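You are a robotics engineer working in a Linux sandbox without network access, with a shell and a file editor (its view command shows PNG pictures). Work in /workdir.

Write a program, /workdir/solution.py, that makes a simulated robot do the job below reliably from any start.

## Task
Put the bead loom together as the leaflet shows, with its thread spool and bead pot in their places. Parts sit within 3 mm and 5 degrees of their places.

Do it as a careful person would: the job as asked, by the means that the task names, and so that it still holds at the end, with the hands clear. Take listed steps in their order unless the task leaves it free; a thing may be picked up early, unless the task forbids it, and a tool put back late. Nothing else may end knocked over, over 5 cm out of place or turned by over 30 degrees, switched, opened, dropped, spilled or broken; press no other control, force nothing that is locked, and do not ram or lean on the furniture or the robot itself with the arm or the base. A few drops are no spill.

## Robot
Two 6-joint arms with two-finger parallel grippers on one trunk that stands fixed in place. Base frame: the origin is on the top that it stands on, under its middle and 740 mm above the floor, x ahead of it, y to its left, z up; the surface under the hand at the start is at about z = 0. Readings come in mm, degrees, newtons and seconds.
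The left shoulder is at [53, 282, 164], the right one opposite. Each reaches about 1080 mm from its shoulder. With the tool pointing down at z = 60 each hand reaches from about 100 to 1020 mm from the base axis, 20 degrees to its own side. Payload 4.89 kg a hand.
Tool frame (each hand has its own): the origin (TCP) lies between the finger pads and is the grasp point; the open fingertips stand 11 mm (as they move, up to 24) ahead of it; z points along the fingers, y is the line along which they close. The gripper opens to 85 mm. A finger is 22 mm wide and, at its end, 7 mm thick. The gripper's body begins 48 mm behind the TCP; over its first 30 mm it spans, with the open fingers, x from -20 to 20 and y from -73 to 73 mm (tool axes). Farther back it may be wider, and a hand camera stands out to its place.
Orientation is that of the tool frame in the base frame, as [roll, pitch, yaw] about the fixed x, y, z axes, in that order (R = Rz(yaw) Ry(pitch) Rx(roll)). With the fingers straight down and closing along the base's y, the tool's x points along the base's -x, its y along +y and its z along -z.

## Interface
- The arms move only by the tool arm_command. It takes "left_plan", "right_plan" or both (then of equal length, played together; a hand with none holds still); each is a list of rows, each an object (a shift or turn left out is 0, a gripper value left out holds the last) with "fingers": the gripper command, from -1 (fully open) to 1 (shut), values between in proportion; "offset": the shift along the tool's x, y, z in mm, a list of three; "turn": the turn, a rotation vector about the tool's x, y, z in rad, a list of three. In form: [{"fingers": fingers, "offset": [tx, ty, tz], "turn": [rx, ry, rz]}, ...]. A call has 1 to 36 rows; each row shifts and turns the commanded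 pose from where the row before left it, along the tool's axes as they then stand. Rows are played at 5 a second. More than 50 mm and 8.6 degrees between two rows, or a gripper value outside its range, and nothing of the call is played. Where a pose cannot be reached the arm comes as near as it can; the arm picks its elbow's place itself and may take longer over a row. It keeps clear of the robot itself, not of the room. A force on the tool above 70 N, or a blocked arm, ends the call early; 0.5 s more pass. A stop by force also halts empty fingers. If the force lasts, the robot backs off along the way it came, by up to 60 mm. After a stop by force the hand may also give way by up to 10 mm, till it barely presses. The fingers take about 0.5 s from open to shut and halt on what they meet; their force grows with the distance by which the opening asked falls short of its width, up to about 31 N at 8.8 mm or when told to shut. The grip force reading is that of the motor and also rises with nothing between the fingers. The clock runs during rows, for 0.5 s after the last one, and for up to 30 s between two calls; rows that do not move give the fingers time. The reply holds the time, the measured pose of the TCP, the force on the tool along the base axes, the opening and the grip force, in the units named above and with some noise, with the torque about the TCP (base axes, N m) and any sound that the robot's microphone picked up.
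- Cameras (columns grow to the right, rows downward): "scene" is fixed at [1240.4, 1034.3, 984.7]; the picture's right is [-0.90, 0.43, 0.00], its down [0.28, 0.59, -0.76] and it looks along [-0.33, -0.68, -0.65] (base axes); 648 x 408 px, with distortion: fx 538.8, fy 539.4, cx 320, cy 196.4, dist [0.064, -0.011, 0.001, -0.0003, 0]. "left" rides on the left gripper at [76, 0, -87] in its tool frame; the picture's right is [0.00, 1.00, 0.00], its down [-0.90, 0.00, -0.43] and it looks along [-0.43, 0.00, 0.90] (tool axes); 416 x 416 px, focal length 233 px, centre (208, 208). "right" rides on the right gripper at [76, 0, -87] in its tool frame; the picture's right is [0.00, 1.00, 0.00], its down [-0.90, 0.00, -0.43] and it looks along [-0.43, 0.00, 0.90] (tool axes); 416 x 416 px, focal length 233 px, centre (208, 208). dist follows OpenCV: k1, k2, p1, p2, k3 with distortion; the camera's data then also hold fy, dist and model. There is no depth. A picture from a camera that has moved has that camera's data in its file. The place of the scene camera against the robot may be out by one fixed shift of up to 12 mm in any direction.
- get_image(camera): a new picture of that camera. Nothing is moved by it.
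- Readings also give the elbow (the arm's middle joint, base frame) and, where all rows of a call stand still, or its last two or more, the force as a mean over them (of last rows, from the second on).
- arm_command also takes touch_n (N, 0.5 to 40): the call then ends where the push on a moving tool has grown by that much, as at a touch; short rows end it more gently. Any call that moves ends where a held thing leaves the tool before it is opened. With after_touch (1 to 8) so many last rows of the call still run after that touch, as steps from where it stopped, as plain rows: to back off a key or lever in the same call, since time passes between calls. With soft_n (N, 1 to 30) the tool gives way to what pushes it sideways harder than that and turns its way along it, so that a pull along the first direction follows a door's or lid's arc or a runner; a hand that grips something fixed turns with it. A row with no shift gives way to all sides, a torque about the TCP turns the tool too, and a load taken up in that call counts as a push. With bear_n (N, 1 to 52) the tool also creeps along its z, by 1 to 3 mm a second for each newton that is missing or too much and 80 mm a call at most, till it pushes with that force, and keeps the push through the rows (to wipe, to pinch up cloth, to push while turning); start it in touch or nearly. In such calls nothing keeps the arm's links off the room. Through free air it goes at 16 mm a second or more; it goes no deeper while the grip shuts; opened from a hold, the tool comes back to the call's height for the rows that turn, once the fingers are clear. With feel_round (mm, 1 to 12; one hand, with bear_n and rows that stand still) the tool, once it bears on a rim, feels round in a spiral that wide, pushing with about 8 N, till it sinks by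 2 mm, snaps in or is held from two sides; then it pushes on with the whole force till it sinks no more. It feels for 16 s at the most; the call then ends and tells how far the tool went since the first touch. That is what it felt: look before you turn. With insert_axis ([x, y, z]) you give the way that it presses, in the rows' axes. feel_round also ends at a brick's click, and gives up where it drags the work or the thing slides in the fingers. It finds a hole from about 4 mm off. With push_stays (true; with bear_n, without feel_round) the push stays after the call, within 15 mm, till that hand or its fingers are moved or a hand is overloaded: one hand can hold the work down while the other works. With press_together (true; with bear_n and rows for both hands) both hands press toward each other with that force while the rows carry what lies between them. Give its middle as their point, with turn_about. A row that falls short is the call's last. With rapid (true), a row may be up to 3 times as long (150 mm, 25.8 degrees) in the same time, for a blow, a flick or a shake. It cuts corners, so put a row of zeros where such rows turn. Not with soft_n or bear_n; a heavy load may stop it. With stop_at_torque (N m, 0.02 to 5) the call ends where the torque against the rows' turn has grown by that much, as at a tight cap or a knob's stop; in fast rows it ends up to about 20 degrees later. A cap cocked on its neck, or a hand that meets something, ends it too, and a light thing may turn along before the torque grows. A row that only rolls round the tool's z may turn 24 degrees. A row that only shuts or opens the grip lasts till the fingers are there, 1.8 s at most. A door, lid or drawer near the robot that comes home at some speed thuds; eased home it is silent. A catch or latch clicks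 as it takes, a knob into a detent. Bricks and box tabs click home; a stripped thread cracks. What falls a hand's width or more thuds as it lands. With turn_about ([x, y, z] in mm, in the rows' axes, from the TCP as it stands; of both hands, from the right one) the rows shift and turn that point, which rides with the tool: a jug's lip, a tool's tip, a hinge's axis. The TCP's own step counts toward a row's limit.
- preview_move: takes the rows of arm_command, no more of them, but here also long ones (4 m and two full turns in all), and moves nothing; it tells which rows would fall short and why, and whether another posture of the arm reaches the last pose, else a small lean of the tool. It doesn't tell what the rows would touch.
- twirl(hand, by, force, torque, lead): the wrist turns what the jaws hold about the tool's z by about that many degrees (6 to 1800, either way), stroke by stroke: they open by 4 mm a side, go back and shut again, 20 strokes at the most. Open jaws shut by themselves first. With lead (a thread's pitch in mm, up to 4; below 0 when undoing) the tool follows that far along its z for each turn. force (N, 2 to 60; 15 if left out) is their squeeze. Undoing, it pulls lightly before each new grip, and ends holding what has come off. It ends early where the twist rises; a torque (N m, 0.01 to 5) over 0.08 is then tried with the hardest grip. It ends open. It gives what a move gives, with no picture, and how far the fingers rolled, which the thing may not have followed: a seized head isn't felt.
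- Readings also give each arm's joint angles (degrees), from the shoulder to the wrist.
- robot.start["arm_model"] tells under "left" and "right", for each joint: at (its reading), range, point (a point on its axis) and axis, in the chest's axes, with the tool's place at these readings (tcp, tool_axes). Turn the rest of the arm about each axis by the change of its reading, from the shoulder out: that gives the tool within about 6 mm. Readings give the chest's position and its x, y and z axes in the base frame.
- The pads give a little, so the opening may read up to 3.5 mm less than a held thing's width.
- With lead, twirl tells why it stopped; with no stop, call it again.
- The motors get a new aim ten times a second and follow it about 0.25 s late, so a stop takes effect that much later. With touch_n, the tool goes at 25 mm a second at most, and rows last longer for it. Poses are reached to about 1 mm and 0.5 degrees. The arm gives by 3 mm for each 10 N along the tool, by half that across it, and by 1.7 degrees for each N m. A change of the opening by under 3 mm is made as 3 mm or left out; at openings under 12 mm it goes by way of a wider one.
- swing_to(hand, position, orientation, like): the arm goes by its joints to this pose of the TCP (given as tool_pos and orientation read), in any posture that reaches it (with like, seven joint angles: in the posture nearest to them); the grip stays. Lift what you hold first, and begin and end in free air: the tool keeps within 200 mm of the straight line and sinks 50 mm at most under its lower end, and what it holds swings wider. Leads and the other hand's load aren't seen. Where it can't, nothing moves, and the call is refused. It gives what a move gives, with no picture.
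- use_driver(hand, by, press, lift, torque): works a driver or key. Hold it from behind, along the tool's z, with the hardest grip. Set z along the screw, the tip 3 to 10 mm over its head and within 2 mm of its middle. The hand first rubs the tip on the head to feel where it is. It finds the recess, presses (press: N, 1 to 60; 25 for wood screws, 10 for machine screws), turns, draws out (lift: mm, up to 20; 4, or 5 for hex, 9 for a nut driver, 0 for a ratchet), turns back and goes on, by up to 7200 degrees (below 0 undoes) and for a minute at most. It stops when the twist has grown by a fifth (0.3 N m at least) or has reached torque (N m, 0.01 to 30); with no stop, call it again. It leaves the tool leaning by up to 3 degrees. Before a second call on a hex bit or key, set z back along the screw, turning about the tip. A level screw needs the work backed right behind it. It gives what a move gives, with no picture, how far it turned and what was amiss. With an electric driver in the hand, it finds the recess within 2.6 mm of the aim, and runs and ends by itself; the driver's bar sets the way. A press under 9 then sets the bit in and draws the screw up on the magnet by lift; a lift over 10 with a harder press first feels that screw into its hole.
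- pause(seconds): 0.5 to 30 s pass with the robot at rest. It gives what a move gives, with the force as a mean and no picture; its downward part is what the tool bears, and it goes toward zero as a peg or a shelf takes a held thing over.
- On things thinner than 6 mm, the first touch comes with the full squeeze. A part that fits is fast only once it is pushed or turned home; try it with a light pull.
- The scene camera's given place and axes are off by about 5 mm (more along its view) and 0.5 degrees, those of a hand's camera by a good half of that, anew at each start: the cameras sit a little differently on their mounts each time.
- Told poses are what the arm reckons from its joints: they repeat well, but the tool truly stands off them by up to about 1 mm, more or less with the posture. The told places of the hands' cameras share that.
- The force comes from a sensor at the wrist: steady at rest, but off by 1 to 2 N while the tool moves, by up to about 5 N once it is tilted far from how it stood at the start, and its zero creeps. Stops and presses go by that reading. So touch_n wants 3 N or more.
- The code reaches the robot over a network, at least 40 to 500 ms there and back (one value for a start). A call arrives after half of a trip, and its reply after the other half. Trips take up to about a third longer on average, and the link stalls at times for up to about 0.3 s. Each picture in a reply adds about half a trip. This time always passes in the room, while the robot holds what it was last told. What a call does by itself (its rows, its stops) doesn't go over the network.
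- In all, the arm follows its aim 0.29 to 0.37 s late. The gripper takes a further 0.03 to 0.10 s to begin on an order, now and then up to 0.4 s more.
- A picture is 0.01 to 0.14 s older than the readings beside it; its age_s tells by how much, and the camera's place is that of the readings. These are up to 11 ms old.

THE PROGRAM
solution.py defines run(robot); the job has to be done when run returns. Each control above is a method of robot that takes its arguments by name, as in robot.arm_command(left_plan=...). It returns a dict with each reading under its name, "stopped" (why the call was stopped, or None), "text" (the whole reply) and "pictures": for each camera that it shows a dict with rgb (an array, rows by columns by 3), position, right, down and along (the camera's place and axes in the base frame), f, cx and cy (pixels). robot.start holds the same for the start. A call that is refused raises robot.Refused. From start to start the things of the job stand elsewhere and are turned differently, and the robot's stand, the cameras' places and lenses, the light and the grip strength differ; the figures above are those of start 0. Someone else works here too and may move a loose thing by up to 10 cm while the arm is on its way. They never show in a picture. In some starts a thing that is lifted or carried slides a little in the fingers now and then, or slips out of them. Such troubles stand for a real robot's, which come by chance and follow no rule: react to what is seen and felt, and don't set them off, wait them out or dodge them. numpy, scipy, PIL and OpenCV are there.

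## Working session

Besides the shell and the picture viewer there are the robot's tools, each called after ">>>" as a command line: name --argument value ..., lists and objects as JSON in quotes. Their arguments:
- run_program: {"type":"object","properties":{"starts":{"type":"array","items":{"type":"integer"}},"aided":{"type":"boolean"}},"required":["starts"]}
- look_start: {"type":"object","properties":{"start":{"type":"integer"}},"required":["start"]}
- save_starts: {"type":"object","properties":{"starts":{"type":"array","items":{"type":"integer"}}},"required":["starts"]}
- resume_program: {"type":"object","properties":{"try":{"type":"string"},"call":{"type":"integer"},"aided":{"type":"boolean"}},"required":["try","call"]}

Start 0 reads:
time: 0.0
left_tool_pos: [495.3, 264.7, 339.5]
left_orientation: [179.9, 0.1, 179.9]
left_force: [0.0, 0.0, 0.0]
left_wrist_torque: [0.0, 0.0, 0.0]
left_finger_gap: 85.0
left_gripper_force: 0.0
left_joint angles: [2.8, -6.8, 0.0, 97.4, 90.8, 90.1, 2.7]
left_elbow: [10.1, 415.1, 586.1]
right_tool_pos: [515.7, -220.6, 342.6]
right_orientation: [-180.0, 0.0, 179.9]
right_force: [0.0, 0.0, 0.0]
right_wrist_torque: [0.0, 0.0, 0.0]
right_finger_gap: 85.0
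right_gripper_force: 0.0
right_joint angles: [8.0, -1.7, 0.0, 92.3, 90.5, 90.0, 8.1]
right_elbow: [46.2, -415.1, 588.9]
chest position: [0.1, 0.0, 164.0]
chest axes: [[1.0, -0.0004, 0.0], [0.0004, 1.0, 0.0], [0.0, 0.0, 1.0]]
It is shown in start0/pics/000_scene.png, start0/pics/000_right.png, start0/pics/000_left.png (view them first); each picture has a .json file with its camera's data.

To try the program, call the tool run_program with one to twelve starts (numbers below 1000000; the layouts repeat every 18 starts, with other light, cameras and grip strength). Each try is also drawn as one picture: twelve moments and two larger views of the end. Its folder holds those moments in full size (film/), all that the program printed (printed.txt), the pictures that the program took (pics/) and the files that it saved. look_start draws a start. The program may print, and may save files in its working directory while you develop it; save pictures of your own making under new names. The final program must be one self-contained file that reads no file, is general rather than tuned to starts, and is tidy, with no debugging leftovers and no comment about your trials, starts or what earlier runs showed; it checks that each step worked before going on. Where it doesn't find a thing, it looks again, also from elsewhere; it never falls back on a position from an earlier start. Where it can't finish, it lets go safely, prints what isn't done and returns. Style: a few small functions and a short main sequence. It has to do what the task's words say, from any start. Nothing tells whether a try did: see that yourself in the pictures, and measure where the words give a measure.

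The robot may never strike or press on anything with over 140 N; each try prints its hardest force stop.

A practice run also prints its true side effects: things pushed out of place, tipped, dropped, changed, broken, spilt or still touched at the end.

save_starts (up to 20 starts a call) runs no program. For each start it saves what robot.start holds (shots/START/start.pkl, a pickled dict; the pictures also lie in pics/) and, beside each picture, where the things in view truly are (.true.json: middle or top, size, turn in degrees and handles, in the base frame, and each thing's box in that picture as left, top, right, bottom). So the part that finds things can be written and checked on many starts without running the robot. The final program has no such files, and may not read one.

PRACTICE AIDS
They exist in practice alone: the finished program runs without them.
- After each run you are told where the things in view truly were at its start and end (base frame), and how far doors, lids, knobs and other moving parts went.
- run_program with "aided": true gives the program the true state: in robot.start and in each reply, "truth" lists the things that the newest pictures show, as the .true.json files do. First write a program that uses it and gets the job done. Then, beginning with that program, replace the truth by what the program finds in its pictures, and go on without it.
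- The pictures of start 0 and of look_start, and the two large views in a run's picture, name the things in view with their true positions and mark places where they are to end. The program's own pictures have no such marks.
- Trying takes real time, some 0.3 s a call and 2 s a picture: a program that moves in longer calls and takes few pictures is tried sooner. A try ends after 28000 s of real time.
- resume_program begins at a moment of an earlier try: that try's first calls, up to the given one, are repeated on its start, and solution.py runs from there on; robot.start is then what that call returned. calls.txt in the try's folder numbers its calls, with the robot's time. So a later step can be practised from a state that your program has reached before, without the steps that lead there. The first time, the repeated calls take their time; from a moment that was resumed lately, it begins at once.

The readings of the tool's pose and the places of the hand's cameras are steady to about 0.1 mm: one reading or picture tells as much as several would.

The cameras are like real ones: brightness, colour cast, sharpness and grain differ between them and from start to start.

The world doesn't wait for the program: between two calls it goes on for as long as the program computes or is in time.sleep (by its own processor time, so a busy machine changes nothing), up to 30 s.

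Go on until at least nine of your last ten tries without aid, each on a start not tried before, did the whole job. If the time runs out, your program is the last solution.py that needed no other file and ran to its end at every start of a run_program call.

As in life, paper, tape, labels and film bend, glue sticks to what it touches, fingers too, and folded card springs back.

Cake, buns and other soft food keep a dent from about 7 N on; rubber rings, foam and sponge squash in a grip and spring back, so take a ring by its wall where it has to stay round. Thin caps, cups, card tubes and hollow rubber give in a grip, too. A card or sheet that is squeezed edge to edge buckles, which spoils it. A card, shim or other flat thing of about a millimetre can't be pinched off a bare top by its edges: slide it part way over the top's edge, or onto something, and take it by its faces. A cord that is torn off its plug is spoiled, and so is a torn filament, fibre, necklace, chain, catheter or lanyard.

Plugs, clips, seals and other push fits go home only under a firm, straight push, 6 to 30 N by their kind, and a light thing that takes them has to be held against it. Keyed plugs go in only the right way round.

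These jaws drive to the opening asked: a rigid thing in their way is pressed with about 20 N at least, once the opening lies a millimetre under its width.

```bash
cd /workdir; ls -laR . | head -50; cat start0/pics/*.json; nproc; free -g; python3 -c "import cv2, numpy, scipy; print(cv2.__version__, numpy.__version__, scipy.__version__)"; pip list 2>/dev/null
```

```text
.:
total 16
drwxr-xr-x  4 agent agent 4096 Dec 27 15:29 .
drwxr-xr-x 22 root  root  4096 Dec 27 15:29 ..
drwxr-xr-x  2 agent agent 4096 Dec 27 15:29 pics
drwxr-xr-x  3 agent agent 4096 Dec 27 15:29 start0

./pics:
total 8
drwxr-xr-x 2 agent agent 4096 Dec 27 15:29 .
drwxr-xr-x 4 agent agent 4096 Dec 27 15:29 ..

./start0:
total 12
drwxr-xr-x 3 agent agent 4096 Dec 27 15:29 .
drwxr-xr-x 4 agent agent 4096 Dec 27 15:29 ..
drwxr-xr-x 2 agent agent 4096 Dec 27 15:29 pics

./start0/pics:
total 924
drwxr-xr-x 2 agent agent   4096 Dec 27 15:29 .
drwxr-xr-x 3 agent agent   4096 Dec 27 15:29 ..
-rw-r--r-- 1 agent agent    191 Jan  1  1970 000_left.json
-rw-r--r-- 1 agent agent 259533 Jan  1  1970 000_left.png
-rw-r--r-- 1 agent agent    195 Jan  1  1970 000_right.json
-rw-r--r-- 1 agent agent 229421 Jan  1  1970 000_right.png
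-rw-r--r-- 1 agent agent    272 Jan  1  1970 000_scene.json
-rw-r--r-- 1 agent agent 429084 Jan  1  1970 000_scene.png
{"position": [418.5, 265.3, 425.5], "right": [0.002, 1.0, 0.0012], "down": [0.9013, -0.0024, 0.4332], "along": [0.4332, 0.0002, -0.9013], "f": 232.6, "cx": 208.0, "cy": 208.0, "age_s": 0.068}{"position": [440.2, -220.3, 429.6], "right": [0.0024, 1.0, -0.0002], "down": [0.9023, -0.0021, 0.4309], "along": [0.4309, -0.0012, -0.9024], "f": 232.6, "cx": 208.0, "cy": 208.0, "age_s": 0.078}{"position": [1240.4, 1034.3, 984.7], "right": [-0.9025, 0.4306, 0.0], "down": [0.2813, 0.5896, -0.7572], "along": [-0.326, -0.6834, -0.6532], "f": 538.8, "cx": 320.0, "cy": 196.4, "fy": 539.4, "dist": [0.064, -0.011, 0.001, -0.0003, 0], "model": "radial", "age_s": 0.091}2
               total        used        free      shared  buff/cache   available
Mem:               3           0           3           0           0           3
Swap:              0           0           0
4.12.0 2.3.5 1.16.1
```

View /workdir/start0/pics/000_scene.png

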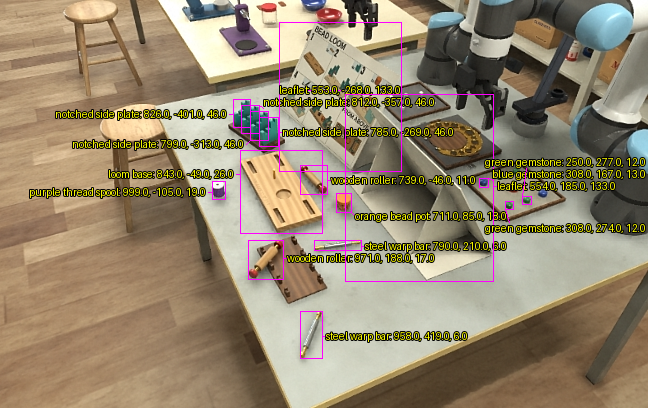

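View /workdir/start0/pics/000_right.png

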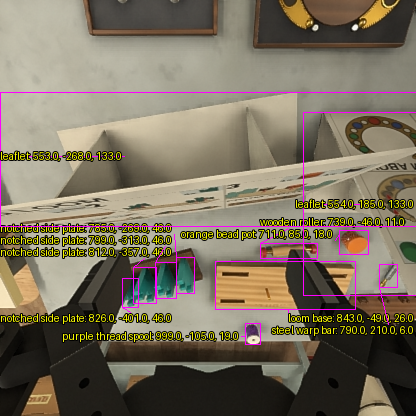

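View /workdir/start0/pics/000_left.png

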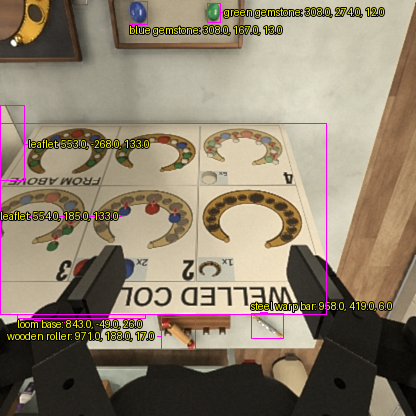

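>>> save_starts --starts '[0,1,2,3,4,5,6,7,8,9,10,11,12,13,14,15,16,17]'

```text
shots/0: start.pkl, pics/000_scene.true.json, pics/000_right.true.json, pics/000_left.true.json
shots/1: start.pkl, pics/000_scene.true.json, pics/000_right.true.json, pics/000_left.true.json
shots/2: start.pkl, pics/000_scene.true.json, pics/000_right.true.json, pics/000_left.true.json
shots/3: start.pkl, pics/000_scene.true.json, pics/000_right.true.json, pics/000_left.true.json
shots/4: start.pkl, pics/000_scene.true.json, pics/000_right.true.json, pics/000_left.true.json
shots/5: start.pkl, pics/000_scene.true.json, pics/000_right.true.json, pics/000_left.true.json
shots/6: start.pkl, pics/000_scene.true.json, pics/000_right.true.json, pics/000_left.true.json
shots/7: start.pkl, pics/000_scene.true.json, pics/000_right.true.json, pics/000_left.true.json
shots/8: start.pkl, pics/000_scene.true.json, pics/000_right.true.json, pics/000_left.true.json
shots/9: start.pkl, pics/000_scene.true.json, pics/000_right.true.json, pics/000_left.true.json
shots/10: start.pkl, pics/000_scene.true.json, pics/000_right.true.json, pics/000_left.true.json
shots/11: start.pkl, pics/000_scene.true.json, pics/000_right.true.json, pics/000_left.true.json
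shots/12: start.pkl, pics/000_scene.true.json, pics/000_right.true.json, pics/000_left.true.json
shots/13: start.pkl, pics/000_scene.true.json, pics/000_right.true.json, pics/000_left.true.json
shots/14: start.pkl, pics/000_scene.true.json, pics/000_right.true.json, pics/000_left.true.json
shots/15: start.pkl, pics/000_scene.true.json, pics/000_right.true.json, pics/000_left.true.json
shots/16: start.pkl, pics/000_scene.true.json, pics/000_right.true.json, pics/000_left.true.json
shots/17: start.pkl, pics/000_scene.true.json, pics/000_right.true.json, pics/000_left.true.json
```

>>> look_start --start 1

```text
time: 0.0
left_tool_pos: [508.7, 235.3, 287.3]
left_orientation: [-180.0, -0.1, 179.9]
left_force: [0.0, 0.0, 0.0]
left_wrist_torque: [0.0, 0.0, 0.0]
left_finger_gap: 85.2
left_gripper_force: 0.0
left_joint angles: [6.3, -2.9, 0.0, 101.5, 98.6, 90.0, 6.3]
left_elbow: [38.0, 415.1, 588.9]
right_tool_pos: [665.5, -255.4, 284.4]
right_orientation: [-180.0, 0.0, -180.0]
right_force: [0.0, 0.0, 0.0]
right_wrist_torque: [0.0, 0.0, 0.0]
right_finger_gap: 85.2
right_gripper_force: 0.1
right_joint angles: [2.9, 16.9, 0.0, 79.6, 96.5, 90.0, 2.9]
right_elbow: [182.9, -407.0, 571.1]
chest position: [0.2, -0.1, 163.8]
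chest axes: [[1.0, -0.0004, 0.0], [0.0004, 1.0, 0.0], [0.0, 0.0, 1.0]]
pictures: runs/002_start1/pics/000_scene.png, runs/002_start1/pics/000_right.png, runs/002_start1/pics/000_left.png
```

```bash
cd /workdir; ls -R shots/0 runs; cat shots/0/pics/000_scene.true.json; echo; python3 -c "
import pickle
d=pickle.load(open('shots/0/start.pkl','rb'))
for k,v in d.items():
    if k=='pictures':
        for c,p in v.items(): print(c,{a:(b if a!='rgb' else b.shape) for a,b in p.items()})
    else: print(k,v)
"
```

```text
runs:
002_start1

runs/002_start1:
pics

runs/002_start1/pics:
000_left.json
000_left.png
000_right.json
000_right.png
000_scene.json
000_scene.png

shots/0:
pics
start.pkl

shots/0/pics:
000_left.json
000_left.png
000_left.true.json
000_right.json
000_right.png
000_right.true.json
000_scene.json
000_scene.png
000_scene.true.json
{"time_s": 0.0, "things": [{"name": "loom base", "centre": [843.0, -49.0, 26.0], "size": [310.0, 128.0, 52.0], "yaw": 89.0, "tilt": 0, "foot_top_z": [0.0, 52.0], "box": [240, 150, 322, 233]}, {"name": "notched side plate", "centre": [826.0, -401.0, 46.0], "size": [60.0, 12.0, 82.0], "yaw": 17.0, "tilt": 0, "foot_top_z": [5.0, 87.0], "box": [233, 99, 250, 127]}, {"name": "notched side plate", "centre": [812.0, -357.0, 46.0], "size": [60.0, 12.0, 82.0], "yaw": 17.0, "tilt": 0, "foot_top_z": [5.0, 87.0], "box": [241, 105, 259, 133]}, {"name": "notched side plate", "centre": [799.0, -313.0, 46.0], "size": [60.0, 12.0, 82.0], "yaw": 17.0, "tilt": 0, "foot_top_z": [5.0, 87.0], "box": [250, 111, 268, 140]}, {"name": "notched side plate", "centre": [785.0, -269.0, 46.0], "size": [60.0, 12.0, 82.0], "yaw": 17.0, "tilt": 0, "foot_top_z": [5.0, 87.0], "box": [259, 117, 278, 146]}, {"name": "wooden roller", "centre": [971.0, 188.0, 17.0], "size":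 [23.0, 118.0, 23.0], "yaw": 125.0, "tilt": 1, "foot_top_z": [5.0, 29.0], "box": [248, 240, 283, 279]}, {"name": "steel warp bar", "centre": [958.0, 419.0, 6.0], "size": [12.0, 118.0, 12.0], "yaw": -44.0, "tilt": 0, "foot_top_z": [0.0, 12.0], "box": [300, 311, 322, 358]}, {"name": "wooden roller", "centre": [739.0, -46.0, 11.0], "size": [23.0, 118.0, 23.0], "yaw": -175.0, "tilt": 0, "foot_top_z": [0.0, 23.0], "box": [300, 165, 327, 194]}, {"name": "steel warp bar", "centre": [790.0, 210.0, 6.0], "size": [12.0, 118.0, 12.0], "yaw": -104.0, "tilt": 0, "foot_top_z": [0.0, 12.0], "box": [314, 240, 361, 250]}, {"name": "purple thread spool", "centre": [999.0, -105.0, 19.0], "size": [32.0, 30.0, 38.0], "yaw": -143.0, "tilt": 0, "foot_top_z": [0.0, 38.0], "box": [212, 181, 225, 199]}, {"name": "orange bead pot", "centre": [711.0, 85.0, 18.0], "size": [40.0, 40.0, 35.0], "yaw": 65.0, "tilt": 0, "foot_top_z": [0.0, 35.0], "box": [336, 193, 351, 212]}, {"name": "leaflet", "centre": [553.0, -268.0, 133.0], "size": [420.0, 193.0, 265.0], "yaw": 98.0, "tilt": 0, "foot_top_z": [0.0, 265.0], "box": [279, 22, 401, 171]}, {"name": "leaflet", "centre": [554.0, 185.0, 133.0], "size": [420.0, 193.0, 265.0], "yaw": -90.0, "tilt": 0, "foot_top_z": [0.0, 265.0], "box": [345, 94, 493, 281]}, {"name": "green gemstone", "centre": [308.0, 274.0, 12.0], "size": [19.0, 19.0, 14.0], "yaw": -90.0, "tilt": 0, "foot_top_z": [5.0, 20.0], "box": [505, 201, 513, 209]}, {"name": "blue gemstone", "centre": [308.0, 167.0, 13.0], "size": [23.0, 23.0, 16.0], "yaw": -90.0, "tilt": 0, "foot_top_z": [5.0, 21.0], "box": [479, 178, 488, 187]}, {"name": "green gemstone", "centre": [250.0, 277.0, 12.0], "size": [19.0, 19.0, 14.0], "yaw": -90.0, "tilt": 0, "foot_top_z": [5.0, 20.0], "box": [522, 196, 531, 204]}]}
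stopped None
text time: 0.0
left_tool_pos: [495.3, 264.7, 339.5]
left_orientation: [179.9, 0.1, 179.9]
left_force: [0.0, 0.0, 0.0]
left_wrist_torque: [0.0, 0.0, 0.0]
left_finger_gap: 85.0
left_gripper_force: 0.0
left_joint angles: [2.8, -6.8, 0.0, 97.4, 90.8, 90.1, 2.7]
left_elbow: [10.1, 415.1, 586.1]
right_tool_pos: [515.7, -220.6, 342.6]
right_orientation: [-180.0, 0.0, 179.9]
right_force: [0.0, 0.0, 0.0]
right_wrist_torque: [0.0, 0.0, 0.0]
right_finger_gap: 85.0
right_gripper_force: 0.0
right_joint angles: [8.0, -1.7, 0.0, 92.3, 90.5, 90.0, 8.1]
right_elbow: [46.2, -415.1, 588.9]
chest position: [0.1, 0.0, 164.0]
chest axes: [[1.0, -0.0004, 0.0], [0.0004, 1.0, 0.0], [0.0, 0.0, 1.0]]
time 0.0
left_tool_pos [495.3, 264.7, 339.5]
left_orientation [179.9, 0.1, 179.9]
left_force [0.0, 0.0, 0.0]
left_wrist_torque [0.0, 0.0, 0.0]
left_finger_gap 85.0
left_gripper_force 0.0
left_joint angles [2.8, -6.8, 0.0, 97.4, 90.8, 90.1, 2.7]
left_elbow [10.1, 415.1, 586.1]
right_tool_pos [515.7, -220.6, 342.6]
right_orientation [-180.0, 0.0, 179.9]
right_force [0.0, 0.0, 0.0]
right_wrist_torque [0.0, 0.0, 0.0]
right_finger_gap 85.0
right_gripper_force 0.0
right_joint angles [8.0, -1.7, 0.0, 92.3, 90.5, 90.0, 8.1]
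right_elbow [46.2, -415.1, 588.9]
chest position [0.1, 0.0, 164.0]
chest axes [[1.0, -0.0004, 0.0], [0.0004, 1.0, 0.0], [0.0, 0.0, 1.0]]
scene {'position': array([1240.4, 1034.3,  984.7]), 'right': array([-0.9025,  0.4306,  0.    ]), 'down': array([ 0.2813,  0.5896, -0.7572]), 'along': array([-0.326 , -0.6834, -0.6532]), 'f': 538.8, 'cx': 320.0, 'cy': 196.4, 'fy': 539.4, 'dist': array([ 0.064 , -0.011 ,  0.001 , -0.0003,  0.    ]), 'model': 'radial', 'age_s': 0.091, 'rgb': (408, 648, 3)}
right {'position': array([ 440.2, -220.3,  429.6]), 'right': array([ 2.4e-03,  1.0e+00, -2.0e-04]), 'down': array([ 0.9023, -0.0021,  0.4309]), 'along': array([ 0.4309, -0.0012, -0.9024]), 'f': 232.6, 'cx': 208.0, 'cy': 208.0, 'age_s': 0.078, 'rgb': (416, 416, 3)}
left {'position': array([418.5, 265.3, 425.5]), 'right': array([0.002 , 1.    , 0.0012]), 'down': array([ 0.9013, -0.0024,  0.4332]), 'along': array([ 4.332e-01,  2.000e-04, -9.013e-01]), 'f': 232.6, 'cx': 208.0, 'cy': 208.0, 'age_s': 0.068, 'rgb': (416, 416, 3)}
arm_model {'left': {'at': [2.78, -6.76, 0.0, 97.44, 90.77, 90.06, 2.71], 'range': [[-170.0, 170.0], [-95.0, 112.0], [0.0, 0.0], [2.0, 164.0], [-66.0, 273.0], [-170.0, 170.0], [-175.0, 175.0]], 'point': [[60.0, 420.0, 0.0], [53.3, 282.2, 0.0], [53.3, 282.2, 0.0], [9.7, 415.4, 422.1], [401.2, 396.4, 417.4], [395.0, 269.5, 417.4], [495.1, 264.8, 317.6]], 'axis': [[0.0, 0.0, -1.0], [0.0486, 0.9988, 0.0], [0.0, 0.0, 0.0], [0.0486, 0.9988, 0.0], [-0.0486, -0.9988, 0.0], [0.9988, -0.0486, 0.0016], [-0.0016, -0.0009, 1.0]], 'slides': [False, False, False, False, False, False, False], 'tcp': [495.3, 264.9, 175.5], 'tool_axes': [[-1.0, 0.0012, -0.0016], [0.0012, 1.0, 0.0009], [0.0016, 0.0009, -1.0]]}, 'right': {'at': [8.04, -1.69, 0.0, 92.26, 90.52, 90.01, 8.12], 'range': [[-170.0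, 170.0], [-95.0, 112.0], [0.0, 0.0], [2.0, 164.0], [-66.0, 273.0], [-170.0, 170.0], [-175.0, 175.0]], 'point': [[60.0, -420.0, 0.0], [40.7, -283.4, 0.0], [40.7, -283.4, 0.0], [46.6, -414.8, 424.9], [434.7, -360.0, 420.9], [417.0, -234.3, 420.9], [515.9, -220.3, 320.8]], 'axis': [[0.0, 0.0, 1.0], [-0.1398, 0.9902, 0.0], [0.0, 0.0, 0.0], [-0.1398, 0.9902, 0.0], [0.1398, -0.9902, 0.0], [-0.9902, -0.1398, 0.0009], [-0.0008, -0.0003, -1.0]], 'slides': [False, False, False, False, False, False, False], 'tcp': [515.8, -220.4, 178.8], 'tool_axes': [[-1.0, 0.0014, 0.0008], [0.0014, 1.0, -0.0003], [-0.0008, -0.0003, -1.0]]}}
```

View /workdir/runs/002_start1/pics/000_scene.png

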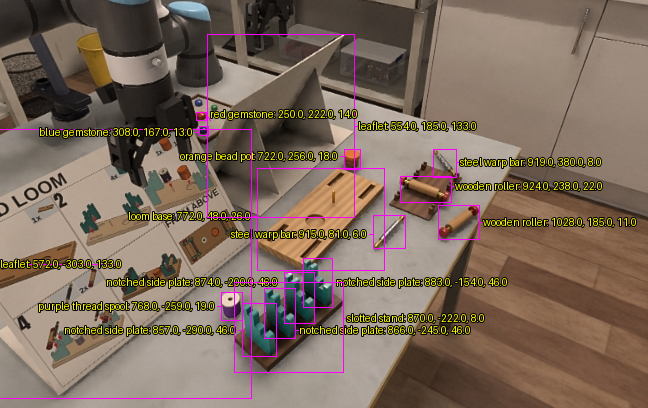

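```bash
cd /workdir; mkdir -p v; cat > montage.py <<'E'
import pickle, numpy as np, cv2
for g in range(3):
    ims=[]
    for s in range(g*6,g*6+6):
        d=pickle.load(open(f'shots/{s}/start.pkl','rb'))
        im=d['pictures']['scene']['rgb'][:,:,::-1].copy()
        print(s,im.shape,d['pictures']['scene']['position'],d['pictures']['scene']['f'],d['left_tool_pos'],d['right_tool_pos'],d['chest position'], d['pictures']['left']['f'], d['pictures']['left']['rgb'].shape)
        im=cv2.resize(im,(648,408))
        cv2.putText(im,str(s),(5,25),0,0.8,(0,255,255),2)
        ims.append(im)
    cv2.imwrite(f'v/m{g}.png',np.vstack([np.hstack(ims[i:i+2]) for i in (0,2,4)]))
E
python3 montage.py
python3 - <<'E'
import json
for s in range(18):
    print('---',s)
    seen=set()
    for c in ('scene','left','right'):
        for t in json.load(open(f'/workdir/shots/{s}/pics/000_{c}.true.json'))['things']:
            k=(t['name'],tuple(t['centre']))
            if k in seen or 'gem' in t['name']: continue
            seen.add(k)
            print(' ',c[0],t['name'],t['centre'],t['size'],t['yaw'],t['tilt'],{a:b for a,b in t.items() if a not in('name','centre','size','yaw','tilt','foot_top_z','box')})
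E
```

```text
0 (408, 648, 3) [1240.4 1034.3  984.7] 538.8 [495.3, 264.7, 339.5] [515.7, -220.6, 342.6] [0.1, 0.0, 164.0] 232.6 (416, 416, 3)
1 (408, 648, 3) [1216.2 -669.4  740.8] 504.9 [508.7, 235.3, 287.3] [665.5, -255.4, 284.4] [0.2, -0.1, 163.8] 232.6 (416, 416, 3)
2 (408, 648, 3) [1225.1  440.8  821.4] 434.2 [537.2, 311.4, 294.4] [514.1, -223.7, 348.9] [0.0, 0.0, 164.2] 232.6 (416, 416, 3)
3 (408, 648, 3) [1504.  -770.2 1286.9] 538.6 [510.9, 232.7, 259.3] [385.2, -614.1, 370.3] [0.1, -0.0, 164.1] 232.6 (416, 416, 3)
4 (408, 648, 3) [1352.  -305.5  920.5] 406.9 [527.8, 191.3, 346.1] [598.8, -302.1, 272.6] [0.0, 0.1, 164.1] 232.6 (416, 416, 3)
5 (408, 648, 3) [1556.8  832.2 1110. ] 552.3 [624.3, 359.2, 333.7] [550.5, -107.6, 334.5] [-0.0, 0.1, 164.0] 232.6 (416, 416, 3)
6 (408, 648, 3) [1198.7 -813.   730.7] 415.3 [655.9, 304.0, 302.3] [607.8, -287.8, 338.5] [-0.1, 0.1, 164.0] 232.6 (416, 416, 3)
7 (408, 648, 3) [1403.2 -610.2  712.8] 488.2 [534.3, 171.0, 276.8] [589.9, -276.5, 346.6] [-0.0, -0.0, 164.1] 232.6 (416, 416, 3)
8 (408, 648, 3) [1258.7  873.9  829.7] 381.7 [360.0, 656.7, 264.1] [417.7, -569.8, 338.3] [0.1, -0.1, 163.9] 232.6 (416, 416, 3)
9 (408, 648, 3) [1361.8  598.2  736. ] 406.2 [635.4, 236.5, 304.4] [599.1, -289.2, 265.9] [0.1, -0.2, 164.2] 232.6 (416, 416, 3)
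10 (408, 648, 3) [ 1267.2 -1174.4  1033.2] 554.1 [492.3, 269.4, 343.6] [403.0, -607.4, 317.6] [0.1, -0.1, 164.0] 232.6 (416, 416, 3)
11 (408, 648, 3) [1212.7 -788.5  982.6] 402.8 [537.6, 160.0, 314.3] [374.3, -631.3, 394.3] [0.1, 0.2, 164.2] 232.6 (416, 416, 3)
12 (408, 648, 3) [ 1164.4 -1122.7  1065.4] 554.1 [547.9, 376.3, 304.4] [419.9, -572.6, 312.5] [-0.0, -0.1, 164.0] 232.6 (416, 416, 3)
13 (408, 648, 3) [1267.1 -720.2  973.5] 458.5 [531.9, 178.5, 335.8] [378.1, -627.8, 422.7] [0.1, 0.1, 164.0] 232.6 (416, 416, 3)
14 (408, 648, 3) [1293.2 -703.3  903.7] 406.1 [555.2, 300.8, 245.0] [420.3, -547.9, 295.7] [0.1, -0.1, 163.9] 232.6 (416, 416, 3)
15 (408, 648, 3) [1260.3  400.2  940.1] 363.9 [531.7, 180.4, 274.1] [659.3, -292.3, 278.0] [0.0, -0.0, 163.8] 232.6 (416, 416, 3)
16 (408, 648, 3) [1189.  -516.1 1060.6] 418.4 [498.0, 257.0, 349.1] [412.8, -594.2, 354.5] [0.2, -0.1, 164.2] 232.6 (416, 416, 3)
17 (408, 648, 3) [1210.2  646.9  952.2] 307.9 [496.9, 260.1, 322.8] [402.6, -599.1, 322.6] [0.1, -0.1, 164.1] 232.6 (416, 416, 3)
--- 0
  s loom base [843.0, -49.0, 26.0] [310.0, 128.0, 52.0] 89.0 0 {}
  s notched side plate [826.0, -401.0, 46.0] [60.0, 12.0, 82.0] 17.0 0 {}
  s notched side plate [812.0, -357.0, 46.0] [60.0, 12.0, 82.0] 17.0 0 {}
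  s notched side plate [799.0, -313.0, 46.0] [60.0, 12.0, 82.0] 17.0 0 {}
  s notched side plate [785.0, -269.0, 46.0] [60.0, 12.0, 82.0] 17.0 0 {}
  s wooden roller [971.0, 188.0, 17.0] [23.0, 118.0, 23.0] 125.0 1 {}
  s steel warp bar [958.0, 419.0, 6.0] [12.0, 118.0, 12.0] -44.0 0 {}
  s wooden roller [739.0, -46.0, 11.0] [23.0, 118.0, 23.0] -175.0 0 {}
  s steel warp bar [790.0, 210.0, 6.0] [12.0, 118.0, 12.0] -104.0 0 {}
  s purple thread spool [999.0, -105.0, 19.0] [32.0, 30.0, 38.0] -143.0 0 {}
  s orange bead pot [711.0, 85.0, 18.0] [40.0, 40.0, 35.0] 65.0 0 {}
  s leaflet [553.0, -268.0, 133.0] [420.0, 193.0, 265.0] 98.0 0 {}
  s leaflet [554.0, 185.0, 133.0] [420.0, 193.0, 265.0] -90.0 0 {}
--- 1
  s loom base [772.0, 48.0, 26.0] [310.0, 128.0, 52.0] -92.0 0 {}
  s notched side plate [857.0, -290.0, 46.0] [60.0, 12.0, 82.0] -11.0 0 {}
  s notched side plate [866.0, -245.0, 46.0] [60.0, 12.0, 82.0] -11.0 0 {}
  s notched side plate [874.0, -200.0, 46.0] [60.0, 12.0, 82.0] -11.0 0 {}
  s notched side plate [883.0, -154.0, 46.0] [60.0, 12.0, 82.0] -11.0 0 {}
  s wooden roller [1028.0, 185.0, 11.0] [23.0, 118.0, 23.0] 165.0 0 {}
  s steel warp bar [915.0, 81.0, 6.0] [12.0, 118.0, 12.0] 176.0 0 {}
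  s wooden roller [924.0, 238.0, 22.0] [23.0, 118.0, 23.0] 89.0 0 {}
  s steel warp bar [919.0, 380.0, 8.0] [12.0, 118.0, 12.0] 46.0 3 {}
  s purple thread spool [768.0, -259.0, 19.0] [32.0, 30.0, 38.0] -132.0 0 {}
  s orange bead pot [722.0, 256.0, 18.0] [40.0, 40.0, 35.0] -24.0 0 {}
  s leaflet [554.0, 185.0, 133.0] [420.0, 193.0, 265.0] -90.0 0 {}
  s leaflet [572.0, -303.0, 133.0] [420.0, 193.0, 265.0] 85.0 0 {}
  s slotted stand [870.0, -222.0, 8.0] [184.0, 84.0, 15.0] 79.0 0 {}
--- 2
  s loom base [870.0, 11.0, 26.0] [310.0, 128.0, 52.0] 95.0 0 {}
  s notched side plate [778.0, -358.0, 46.0] [60.0, 12.0, 82.0] -23.0 0 {}
  s notched side plate [796.0, -316.0, 46.0] [60.0, 12.0, 82.0] -23.0 0 {}
  s notched side plate [814.0, -274.0, 46.0] [60.0, 12.0, 82.0] -23.0 0 {}
  s notched side plate [831.0, -231.0, 46.0] [60.0, 12.0, 82.0] -23.0 0 {}
  s wooden roller [1016.0, 76.0, 11.0] [23.0, 118.0, 23.0] 13.0 0 {}
  s steel warp bar [682.0, 211.0, 6.0] [12.0, 118.0, 12.0] -167.0 0 {}
  s wooden roller [722.0, 72.0, 11.0] [23.0, 118.0, 23.0] 25.0 0 {}
  s steel warp bar [848.0, 190.0, 6.0] [12.0, 118.0, 12.0] 75.0 135 {}
  s purple thread spool [930.0, -363.0, 19.0] [32.0, 30.0, 38.0] 145.0 0 {}
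  s orange bead pot [746.0, 256.0, 18.0] [40.0, 40.0, 35.0] -80.0 0 {}
  s leaflet [554.0, 235.0, 133.0] [420.0, 193.0, 265.0] -90.0 0 {}
  s leaflet [575.0, -221.0, 133.0] [420.0, 193.0, 265.0] 93.0 0 {}
--- 3
  s loom base [843.0, -47.0, 26.0] [310.0, 128.0, 52.0] 90.0 0 {}
  s notched side plate [980.0, -391.0, 46.0] [60.0, 12.0, 82.0] 34.0 0 {}
  s notched side plate [955.0, -353.0, 46.0] [60.0, 12.0, 82.0] 34.0 0 {}
  s notched side plate [929.0, -315.0, 46.0] [60.0, 12.0, 82.0] 34.0 0 {}
  s notched side plate [903.0, -277.0, 46.0] [60.0, 12.0, 82.0] 34.0 0 {}
  s wooden roller [997.0, -39.0, 11.0] [23.0, 118.0, 23.0] -103.0 0 {}
  s steel warp bar [911.0, 202.0, 12.0] [12.0, 118.0, 12.0] -176.0 0 {}
  s wooden roller [747.0, 311.0, 11.0] [23.0, 118.0, 23.0] -171.0 0 {}
  s steel warp bar [939.0, 412.0, 6.0] [12.0, 118.0, 12.0] 59.0 0 {}
  s purple thread spool [764.0, -273.0, 19.0] [32.0, 30.0, 38.0] -132.0 0 {}
  s orange bead pot [769.0, 172.0, 18.0] [40.0, 40.0, 35.0] 142.0 0 {}
  s leaflet [554.0, 185.0, 133.0] [420.0, 193.0, 265.0] -90.0 0 {}
  s jump ring wire spool [400.0, -770.0, 75.0] [64.0, 64.0, 30.0] 180.0 0 {}
--- 4
  s loom base [875.0, -15.0, 26.0] [310.0, 128.0, 52.0] -90.0 0 {}
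  s notched side plate [934.0, -385.0, 46.0] [60.0, 12.0, 82.0] 18.0 0 {}
  s notched side plate [920.0, -341.0, 46.0] [60.0, 12.0, 82.0] 18.0 0 {}
  s notched side plate [906.0, -297.0, 46.0] [60.0, 12.0, 82.0] 18.0 0 {}
  s notched side plate [892.0, -254.0, 46.0] [60.0, 12.0, 82.0] 18.0 0 {}
  s wooden roller [794.0, 337.0, 11.0] [23.0, 118.0, 23.0] 78.0 0 {}
  s steel warp bar [894.0, 182.0, 6.0] [12.0, 118.0, 12.0] -90.0 0 {}
  s wooden roller [793.0, 267.0, 11.0] [23.0, 118.0, 23.0] -82.0 0 {}
  s steel warp bar [868.0, 440.0, 6.0] [12.0, 118.0, 12.0] -73.0 0 {}
  s purple thread spool [1023.0, -231.0, 19.0] [32.0, 30.0, 38.0] 141.0 0 {}
  s orange bead pot [747.0, 198.0, 18.0] [40.0, 40.0, 35.0] 24.0 0 {}
  s leaflet [537.0, -260.0, 133.0] [420.0, 193.0, 265.0] 106.0 0 {}
  s leaflet [554.0, 235.0, 133.0] [420.0, 193.0, 265.0] -90.0 0 {}
  s slotted stand [913.0, -319.0, 8.0] [184.0, 84.0, 15.0] 108.0 0 {}
--- 5
  s loom base [825.0, 49.0, 26.0] [310.0, 128.0, 52.0] 100.0 0 {}
  s notched side plate [857.0, -327.0, 46.0] [60.0, 12.0, 82.0] 9.0 0 {}
  s notched side plate [850.0, -281.0, 46.0] [60.0, 12.0, 82.0] 9.0 0 {}
  s notched side plate [843.0, -236.0, 46.0] [60.0, 12.0, 82.0] 9.0 0 {}
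  s notched side plate [835.0, -191.0, 46.0] [60.0, 12.0, 82.0] 9.0 0 {}
  s wooden roller [984.0, 34.0, 11.0] [23.0, 118.0, 23.0] 45.0 0 {}
  s steel warp bar [991.0, 286.0, 6.0] [12.0, 118.0, 12.0] -38.0 0 {}
  s wooden roller [930.0, 552.0, 12.0] [23.0, 118.0, 23.0] 104.0 61 {}
  s steel warp bar [824.0, 463.0, 6.0] [12.0, 118.0, 12.0] -24.0 0 {}
  s purple thread spool [699.0, 36.0, 19.0] [32.0, 30.0, 38.0] 160.0 0 {}
  s orange bead pot [833.0, 328.0, 18.0] [40.0, 40.0, 35.0] -25.0 0 {}
  s leaflet [527.0, -200.0, 133.0] [420.0, 193.0, 265.0] 87.0 0 {}
  s leaflet [554.0, 285.0, 133.0] [420.0, 193.0, 265.0] -90.0 0 {}
--- 6
  s loom base [834.0, -77.0, 26.0] [310.0, 128.0, 52.0] 79.0 0 {}
  s notched side plate [811.0, -447.0, 46.0] [60.0, 12.0, 82.0] 4.0 0 {}
  s notched side plate [807.0, -401.0, 46.0] [60.0, 12.0, 82.0] 4.0 0 {}
  s notched side plate [803.0, -355.0, 46.0] [60.0, 12.0, 82.0] 4.0 0 {}
  s notched side plate [800.0, -309.0, 46.0] [60.0, 12.0, 82.0] 4.0 0 {}
  s wooden roller [979.0, -69.0, 11.0] [23.0, 118.0, 23.0] -156.0 0 {}
  s steel warp bar [752.0, 262.0, 6.0] [12.0, 118.0, 12.0] -159.0 0 {}
  s wooden roller [1001.0, 51.0, 11.0] [23.0, 118.0, 23.0] -64.0 0 {}
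  s steel warp bar [887.0, 334.0, 6.0] [12.0, 118.0, 12.0] -98.0 0 {}
  s purple thread spool [841.0, -562.0, 19.0] [32.0, 30.0, 38.0] 11.0 0 {}
  s orange bead pot [824.0, 201.0, 18.0] [40.0, 40.0, 35.0] -111.0 0 {}
  s leaflet [540.0, -339.0, 133.0] [420.0, 193.0, 265.0] 86.0 0 {}
  s leaflet [554.0, 135.0, 133.0] [420.0, 193.0, 265.0] -90.0 0 {}
  s slotted stand [805.0, -378.0, 8.0] [184.0, 84.0, 15.0] 94.0 0 {}
  s roller rest [943.0, 216.0, 12.0] [188.0, 100.0, 24.0] 79.0 0 {}
--- 7
  s loom base [836.0, -90.0, 26.0] [310.0, 128.0, 52.0] 90.0 0 {}
  s notched side plate [962.0, -429.0, 46.0] [60.0, 12.0, 82.0] 35.0 0 {}
  s notched side plate [936.0, -392.0, 46.0] [60.0, 12.0, 82.0] 35.0 0 {}
  s notched side plate [909.0, -354.0, 46.0] [60.0, 12.0, 82.0] 35.0 0 {}
  s notched side plate [883.0, -316.0, 46.0] [60.0, 12.0, 82.0] 35.0 0 {}
  s wooden roller [975.0, 31.0, 11.0] [23.0, 118.0, 23.0] -141.0 0 {}
  s steel warp bar [930.0, 124.0, 12.0] [12.0, 118.0, 12.0] -93.0 0 {}
  s wooden roller [726.0, 80.0, 11.0] [23.0, 118.0, 23.0] 165.0 0 {}
  s steel warp bar [819.0, 321.0, 6.0] [12.0, 118.0, 12.0] 24.0 0 {}
  s purple thread spool [742.0, -395.0, 19.0] [32.0, 30.0, 38.0] -2.0 0 {}
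  s orange bead pot [703.0, -175.0, 18.0] [40.0, 40.0, 35.0] -6.0 0 {}
  s leaflet [554.0, 135.0, 133.0] [420.0, 193.0, 265.0] -90.0 0 {}
  s leaflet [526.0, -325.0, 133.0] [420.0, 193.0, 265.0] 88.0 0 {}
  s large stone tray [250.0, 172.0, 6.0] [190.0, 200.0, 12.0] -90.0 0 {}
--- 8
  s loom base [896.0, -28.0, 26.0] [310.0, 128.0, 52.0] 176.0 0 {}
  s notched side plate [903.0, -288.0, 46.0] [60.0, 12.0, 82.0] 15.0 0 {}
  s notched side plate [891.0, -244.0, 46.0] [60.0, 12.0, 82.0] 15.0 0 {}
  s notched side plate [879.0, -200.0, 46.0] [60.0, 12.0, 82.0] 15.0 0 {}
  s notched side plate [867.0, -155.0, 46.0] [60.0, 12.0, 82.0] 15.0 0 {}
  s wooden roller [769.0, 248.0, 11.0] [23.0, 118.0, 23.0] -131.0 0 {}
  s steel warp bar [871.0, 481.0, 6.0] [12.0, 118.0, 12.0] -31.0 22 {}
  s wooden roller [969.0, 482.0, 11.0] [23.0, 118.0, 23.0] -144.0 23 {}
  s steel warp bar [712.0, 374.0, 6.0] [12.0, 118.0, 12.0] 4.0 0 {}
  s purple thread spool [863.0, -413.0, 19.0] [32.0, 30.0, 38.0] 34.0 0 {}
  s orange bead pot [825.0, 375.0, 18.0] [40.0, 40.0, 35.0] -79.0 0 {}
  s jump ring wire spool [400.0, -670.0, 75.0] [64.0, 64.0, 30.0] -180.0 0 {}
  s red sorting dish [270.0, -810.0, 76.0] [110.0, 105.0, 31.0] -180.0 0 {}
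  s jar lid [500.0, -890.0, 128.0] [64.0, 64.0, 4.0] 180.0 0 {}
--- 9
  s loom base [838.0, 16.0, 26.0] [310.0, 128.0, 52.0] 91.0 0 {}
  s notched side plate [852.0, -360.0, 46.0] [60.0, 12.0, 82.0] 9.0 0 {}
  s notched side plate [845.0, -314.0, 46.0] [60.0, 12.0, 82.0] 9.0 0 {}
  s notched side plate [838.0, -269.0, 46.0] [60.0, 12.0, 82.0] 9.0 0 {}
  s notched side plate [831.0, -224.0, 46.0] [60.0, 12.0, 82.0] 9.0 0 {}
  s wooden roller [984.0, 99.0, 11.0] [23.0, 118.0, 23.0] 167.0 0 {}
  s steel warp bar [841.0, 286.0, 6.0] [12.0, 118.0, 12.0] -180.0 0 {}
  s wooden roller [970.0, 421.0, 15.0] [23.0, 118.0, 23.0] -18.0 4 {}
  s steel warp bar [719.0, 292.0, 6.0] [12.0, 118.0, 12.0] -7.0 0 {}
  s purple thread spool [728.0, 35.0, 19.0] [32.0, 30.0, 38.0] -143.0 0 {}
  s orange bead pot [970.0, -24.0, 18.0] [40.0, 40.0, 35.0] -58.0 0 {}
  s leaflet [563.0, -232.0, 133.0] [420.0, 193.0, 265.0] 81.0 0 {}
  s leaflet [554.0, 235.0, 133.0] [420.0, 193.0, 265.0] -90.0 0 {}
  s slotted stand [842.0, -292.0, 8.0] [184.0, 84.0, 15.0] 99.0 0 {}
  s small stone tray [250.0, -252.0, 6.0] [190.0, 200.0, 12.0] -90.0 0 {}
  s roller rest [952.0, 295.0, 12.0] [188.0, 100.0, 24.0] 73.0 0 {}
--- 10
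  s loom base [885.0, -34.0, 26.0] [310.0, 128.0, 52.0] -133.0 0 {}
  s notched side plate [881.0, -442.0, 46.0] [60.0, 12.0, 82.0] -11.0 0 {}
  s notched side plate [890.0, -397.0, 46.0] [60.0, 12.0, 82.0] -11.0 0 {}
  s notched side plate [898.0, -352.0, 46.0] [60.0, 12.0, 82.0] -11.0 0 {}
  s notched side plate [907.0, -307.0, 46.0] [60.0, 12.0, 82.0] -11.0 0 {}
  s wooden roller [943.0, 179.0, 22.0] [23.0, 118.0, 23.0] 85.0 0 {}
  s steel warp bar [959.0, 413.0, 6.0] [12.0, 118.0, 12.0] 30.0 0 {}
  s wooden roller [770.0, 316.0, 11.0] [23.0, 118.0, 23.0] 27.0 0 {}
  s steel warp bar [885.0, 288.0, 10.0] [12.0, 118.0, 12.0] 38.0 29 {}
  s purple thread spool [793.0, -234.0, 19.0] [32.0, 30.0, 38.0] 65.0 0 {}
  s orange bead pot [704.0, 184.0, 18.0] [40.0, 40.0, 35.0] 161.0 0 {}
  s leaflet [554.0, 185.0, 133.0] [420.0, 193.0, 265.0] -90.0 0 {}
  s jump ring wire spool [400.0, -770.0, 75.0] [64.0, 64.0, 30.0] 180.0 0 {}
--- 11
  s loom base [821.0, -89.0, 26.0] [310.0, 128.0, 52.0] 97.0 0 {}
  s notched side plate [962.0, -477.0, 46.0] [60.0, 12.0, 82.0] 26.0 0 {}
  s notched side plate [942.0, -435.0, 46.0] [60.0, 12.0, 82.0] 26.0 0 {}
  s notched side plate [922.0, -394.0, 46.0] [60.0, 12.0, 82.0] 26.0 0 {}
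  s notched side plate [902.0, -352.0, 46.0] [60.0, 12.0, 82.0] 26.0 0 {}
  s wooden roller [739.0, 220.0, 11.0] [23.0, 118.0, 23.0] -120.0 0 {}
  s steel warp bar [934.0, 353.0, 6.0] [12.0, 118.0, 12.0] -117.0 0 {}
  s wooden roller [989.0, 37.0, 11.0] [23.0, 118.0, 23.0] -82.0 0 {}
  s steel warp bar [858.0, 211.0, 12.0] [12.0, 118.0, 12.0] 49.0 0 {}
  s purple thread spool [996.0, -214.0, 19.0] [32.0, 30.0, 38.0] -109.0 0 {}
  s orange bead pot [804.0, 128.0, 18.0] [40.0, 40.0, 35.0] -81.0 0 {}
  s leaflet [554.0, 135.0, 133.0] [420.0, 193.0, 265.0] -90.0 0 {}
  s jump ring wire spool [400.0, -820.0, 75.0] [64.0, 64.0, 30.0] -180.0 0 {}
--- 12
  s loom base [806.0, 70.0, 26.0] [310.0, 128.0, 52.0] 86.0 0 {}
  s notched side plate [889.0, -319.0, 46.0] [60.0, 12.0, 82.0] -25.0 0 {}
  s notched side plate [908.0, -277.0, 46.0] [60.0, 12.0, 82.0] -25.0 0 {}
  s notched side plate [928.0, -236.0, 46.0] [60.0, 12.0, 82.0] -25.0 0 {}
  s notched side plate [947.0, -194.0, 46.0] [60.0, 12.0, 82.0] -25.0 0 {}
  s wooden roller [895.0, 500.0, 11.0] [23.0, 118.0, 23.0] -166.0 0 {}
  s steel warp bar [742.0, 262.0, 6.0] [12.0, 118.0, 12.0] 98.0 0 {}
  s wooden roller [996.0, 139.0, 11.0] [23.0, 118.0, 23.0] 61.0 0 {}
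  s steel warp bar [802.0, 427.0, 6.0] [12.0, 118.0, 12.0] -172.0 0 {}
  s purple thread spool [750.0, -195.0, 19.0] [32.0, 30.0, 38.0] -45.0 0 {}
  s orange bead pot [743.0, 322.0, 18.0] [40.0, 40.0, 35.0] -6.0 0 {}
  s leaflet [554.0, 285.0, 133.0] [420.0, 193.0, 265.0] -90.0 0 {}
  s jump ring wire spool [400.0, -670.0, 75.0] [64.0, 64.0, 30.0] 180.0 0 {}
  s red sorting dish [270.0, -810.0, 76.0] [110.0, 105.0, 31.0] 180.0 0 {}
  s clasp jar [500.0, -890.0, 93.0] [62.0, 62.0, 66.0] 180.0 0 {}
--- 13
  s loom base [857.0, -93.0, 26.0] [310.0, 128.0, 52.0] 2.0 0 {}
  s notched side plate [817.0, -387.0, 46.0] [60.0, 12.0, 82.0] -20.0 0 {}
  s notched side plate [833.0, -343.0, 46.0] [60.0, 12.0, 82.0] -20.0 0 {}
  s notched side plate [849.0, -300.0, 46.0] [60.0, 12.0, 82.0] -20.0 0 {}
  s notched side plate [865.0, -257.0, 46.0] [60.0, 12.0, 82.0] -20.0 0 {}
  s wooden roller [950.0, 395.0, 17.0] [23.0, 118.0, 23.0] 14.0 0 {}
  s steel warp bar [721.0, 334.0, 6.0] [12.0, 118.0, 12.0] 139.0 0 {}
  s wooden roller [722.0, 176.0, 11.0] [23.0, 118.0, 23.0] -10.0 0 {}
  s steel warp bar [820.0, 201.0, 6.0] [12.0, 118.0, 12.0] 157.0 0 {}
  s purple thread spool [982.0, -246.0, 19.0] [32.0, 30.0, 38.0] -160.0 0 {}
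  s orange bead pot [923.0, 51.0, 18.0] [40.0, 40.0, 35.0] 147.0 0 {}
  s leaflet [554.0, 235.0, 133.0] [420.0, 193.0, 265.0] -90.0 0 {}
  s jump ring wire spool [400.0, -720.0, 75.0] [64.0, 64.0, 30.0] 180.0 0 {}
  s red sorting dish [270.0, -860.0, 76.0] [110.0, 105.0, 31.0] 180.0 0 {}
--- 14
  s loom base [849.0, 88.0, 26.0] [310.0, 128.0, 52.0] 161.0 0 {}
  s notched side plate [924.0, -224.0, 46.0] [60.0, 12.0, 82.0] 9.0 0 {}
  s notched side plate [916.0, -178.0, 46.0] [60.0, 12.0, 82.0] 9.0 0 {}
  s notched side plate [909.0, -133.0, 46.0] [60.0, 12.0, 82.0] 9.0 0 {}
  s notched side plate [901.0, -87.0, 46.0] [60.0, 12.0, 82.0] 9.0 0 {}
  s wooden roller [955.0, 265.0, 22.0] [23.0, 118.0, 23.0] 88.0 0 {}
  s steel warp bar [949.0, 505.0, 6.0] [12.0, 118.0, 12.0] -41.0 0 {}
  s wooden roller [957.0, 316.0, 22.0] [23.0, 118.0, 23.0] 88.0 0 {}
  s steel warp bar [765.0, 297.0, 6.0] [12.0, 118.0, 12.0] -106.0 0 {}
  s purple thread spool [992.0, -375.0, 19.0] [32.0, 30.0, 38.0] 113.0 0 {}
  s orange bead pot [740.0, 468.0, 18.0] [40.0, 40.0, 35.0] 48.0 0 {}
  s leaflet [554.0, 285.0, 133.0] [420.0, 193.0, 265.0] -90.0 0 {}
  s jump ring wire spool [400.0, -670.0, 75.0] [64.0, 64.0, 30.0] 180.0 0 {}
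  s red sorting dish [270.0, -810.0, 76.0] [110.0, 105.0, 31.0] 180.0 0 {}
--- 15
  s loom base [841.0, -72.0, 26.0] [310.0, 128.0, 52.0] -134.0 0 {}
  s notched side plate [935.0, -425.0, 46.0] [60.0, 12.0, 82.0] 17.0 0 {}
  s notched side plate [921.0, -381.0, 46.0] [60.0, 12.0, 82.0] 17.0 0 {}
  s notched side plate [908.0, -337.0, 46.0] [60.0, 12.0, 82.0] 17.0 0 {}
  s notched side plate [894.0, -293.0, 46.0] [60.0, 12.0, 82.0] 17.0 0 {}
  s wooden roller [926.0, 178.0, 17.0] [23.0, 118.0, 23.0] -84.0 1 {}
  s steel warp bar [889.0, 376.0, 6.0] [12.0, 118.0, 12.0] -150.0 22 {}
  s wooden roller [953.0, 360.0, 15.0] [23.0, 118.0, 23.0] 179.0 4 {}
  s steel warp bar [772.0, 256.0, 6.0] [12.0, 118.0, 12.0] 99.0 0 {}
  s purple thread spool [788.0, -327.0, 19.0] [32.0, 30.0, 38.0] 26.0 0 {}
  s orange bead pot [766.0, 198.0, 18.0] [40.0, 40.0, 35.0] -87.0 0 {}
  s leaflet [554.0, 135.0, 133.0] [420.0, 193.0, 265.0] -90.0 0 {}
  s leaflet [545.0, -349.0, 133.0] [420.0, 193.0, 265.0] 88.0 0 {}
  s slotted stand [915.0, -359.0, 8.0] [184.0, 84.0, 15.0] 107.0 0 {}
--- 16
  s loom base [793.0, 12.0, 26.0] [310.0, 128.0, 52.0] -69.0 0 {}
  s notched side plate [784.0, -340.0, 46.0] [60.0, 12.0, 82.0] 1.0 0 {}
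  s notched side plate [783.0, -294.0, 46.0] [60.0, 12.0, 82.0] 1.0 0 {}
  s notched side plate [782.0, -248.0, 46.0] [60.0, 12.0, 82.0] 1.0 0 {}
  s notched side plate [781.0, -203.0, 46.0] [60.0, 12.0, 82.0] 1.0 0 {}
  s wooden roller [930.0, 236.0, 22.0] [23.0, 118.0, 23.0] 90.0 0 {}
  s steel warp bar [823.0, 398.0, 6.0] [12.0, 118.0, 12.0] -154.0 0 {}
  s wooden roller [934.0, 443.0, 11.0] [23.0, 118.0, 23.0] 106.0 0 {}
  s steel warp bar [689.0, 266.0, 6.0] [12.0, 118.0, 12.0] -15.0 0 {}
  s purple thread spool [961.0, -52.0, 19.0] [32.0, 30.0, 38.0] 123.0 0 {}
  s orange bead pot [995.0, 122.0, 18.0] [40.0, 40.0, 35.0] 155.0 0 {}
  s leaflet [554.0, 235.0, 133.0] [420.0, 193.0, 265.0] -90.0 0 {}
  s jump ring wire spool [400.0, -720.0, 75.0] [64.0, 64.0, 30.0] 180.0 0 {}
  s red sorting dish [270.0, -860.0, 76.0] [110.0, 105.0, 31.0] 180.0 0 {}
--- 17
  s loom base [924.0, 4.0, 26.0] [310.0, 128.0, 52.0] -90.0 0 {}
  s notched side plate [831.0, -344.0, 46.0] [60.0, 12.0, 82.0] 14.0 0 {}
  s notched side plate [820.0, -299.0, 46.0] [60.0, 12.0, 82.0] 14.0 0 {}
  s notched side plate [809.0, -254.0, 46.0] [60.0, 12.0, 82.0] 14.0 0 {}
  s notched side plate [797.0, -210.0, 46.0] [60.0, 12.0, 82.0] 14.0 0 {}
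  s wooden roller [790.0, 83.0, 11.0] [23.0, 118.0, 23.0] 161.0 0 {}
  s steel warp bar [967.0, 457.0, 6.0] [12.0, 118.0, 12.0] 92.0 0 {}
  s wooden roller [777.0, 254.0, 11.0] [23.0, 118.0, 23.0] -90.0 0 {}
  s steel warp bar [948.0, 344.0, 12.0] [12.0, 118.0, 12.0] 116.0 0 {}
  s purple thread spool [833.0, -430.0, 19.0] [32.0, 30.0, 38.0] 125.0 0 {}
  s orange bead pot [733.0, -19.0, 18.0] [40.0, 40.0, 35.0] 2.0 0 {}
  s leaflet [554.0, 235.0, 133.0] [420.0, 193.0, 265.0] -90.0 0 {}
  s jump ring wire spool [400.0, -720.0, 75.0] [64.0, 64.0, 30.0] 180.0 0 {}
  s red sorting dish [270.0, -860.0, 76.0] [110.0, 105.0, 31.0] 180.0 0 {}
```

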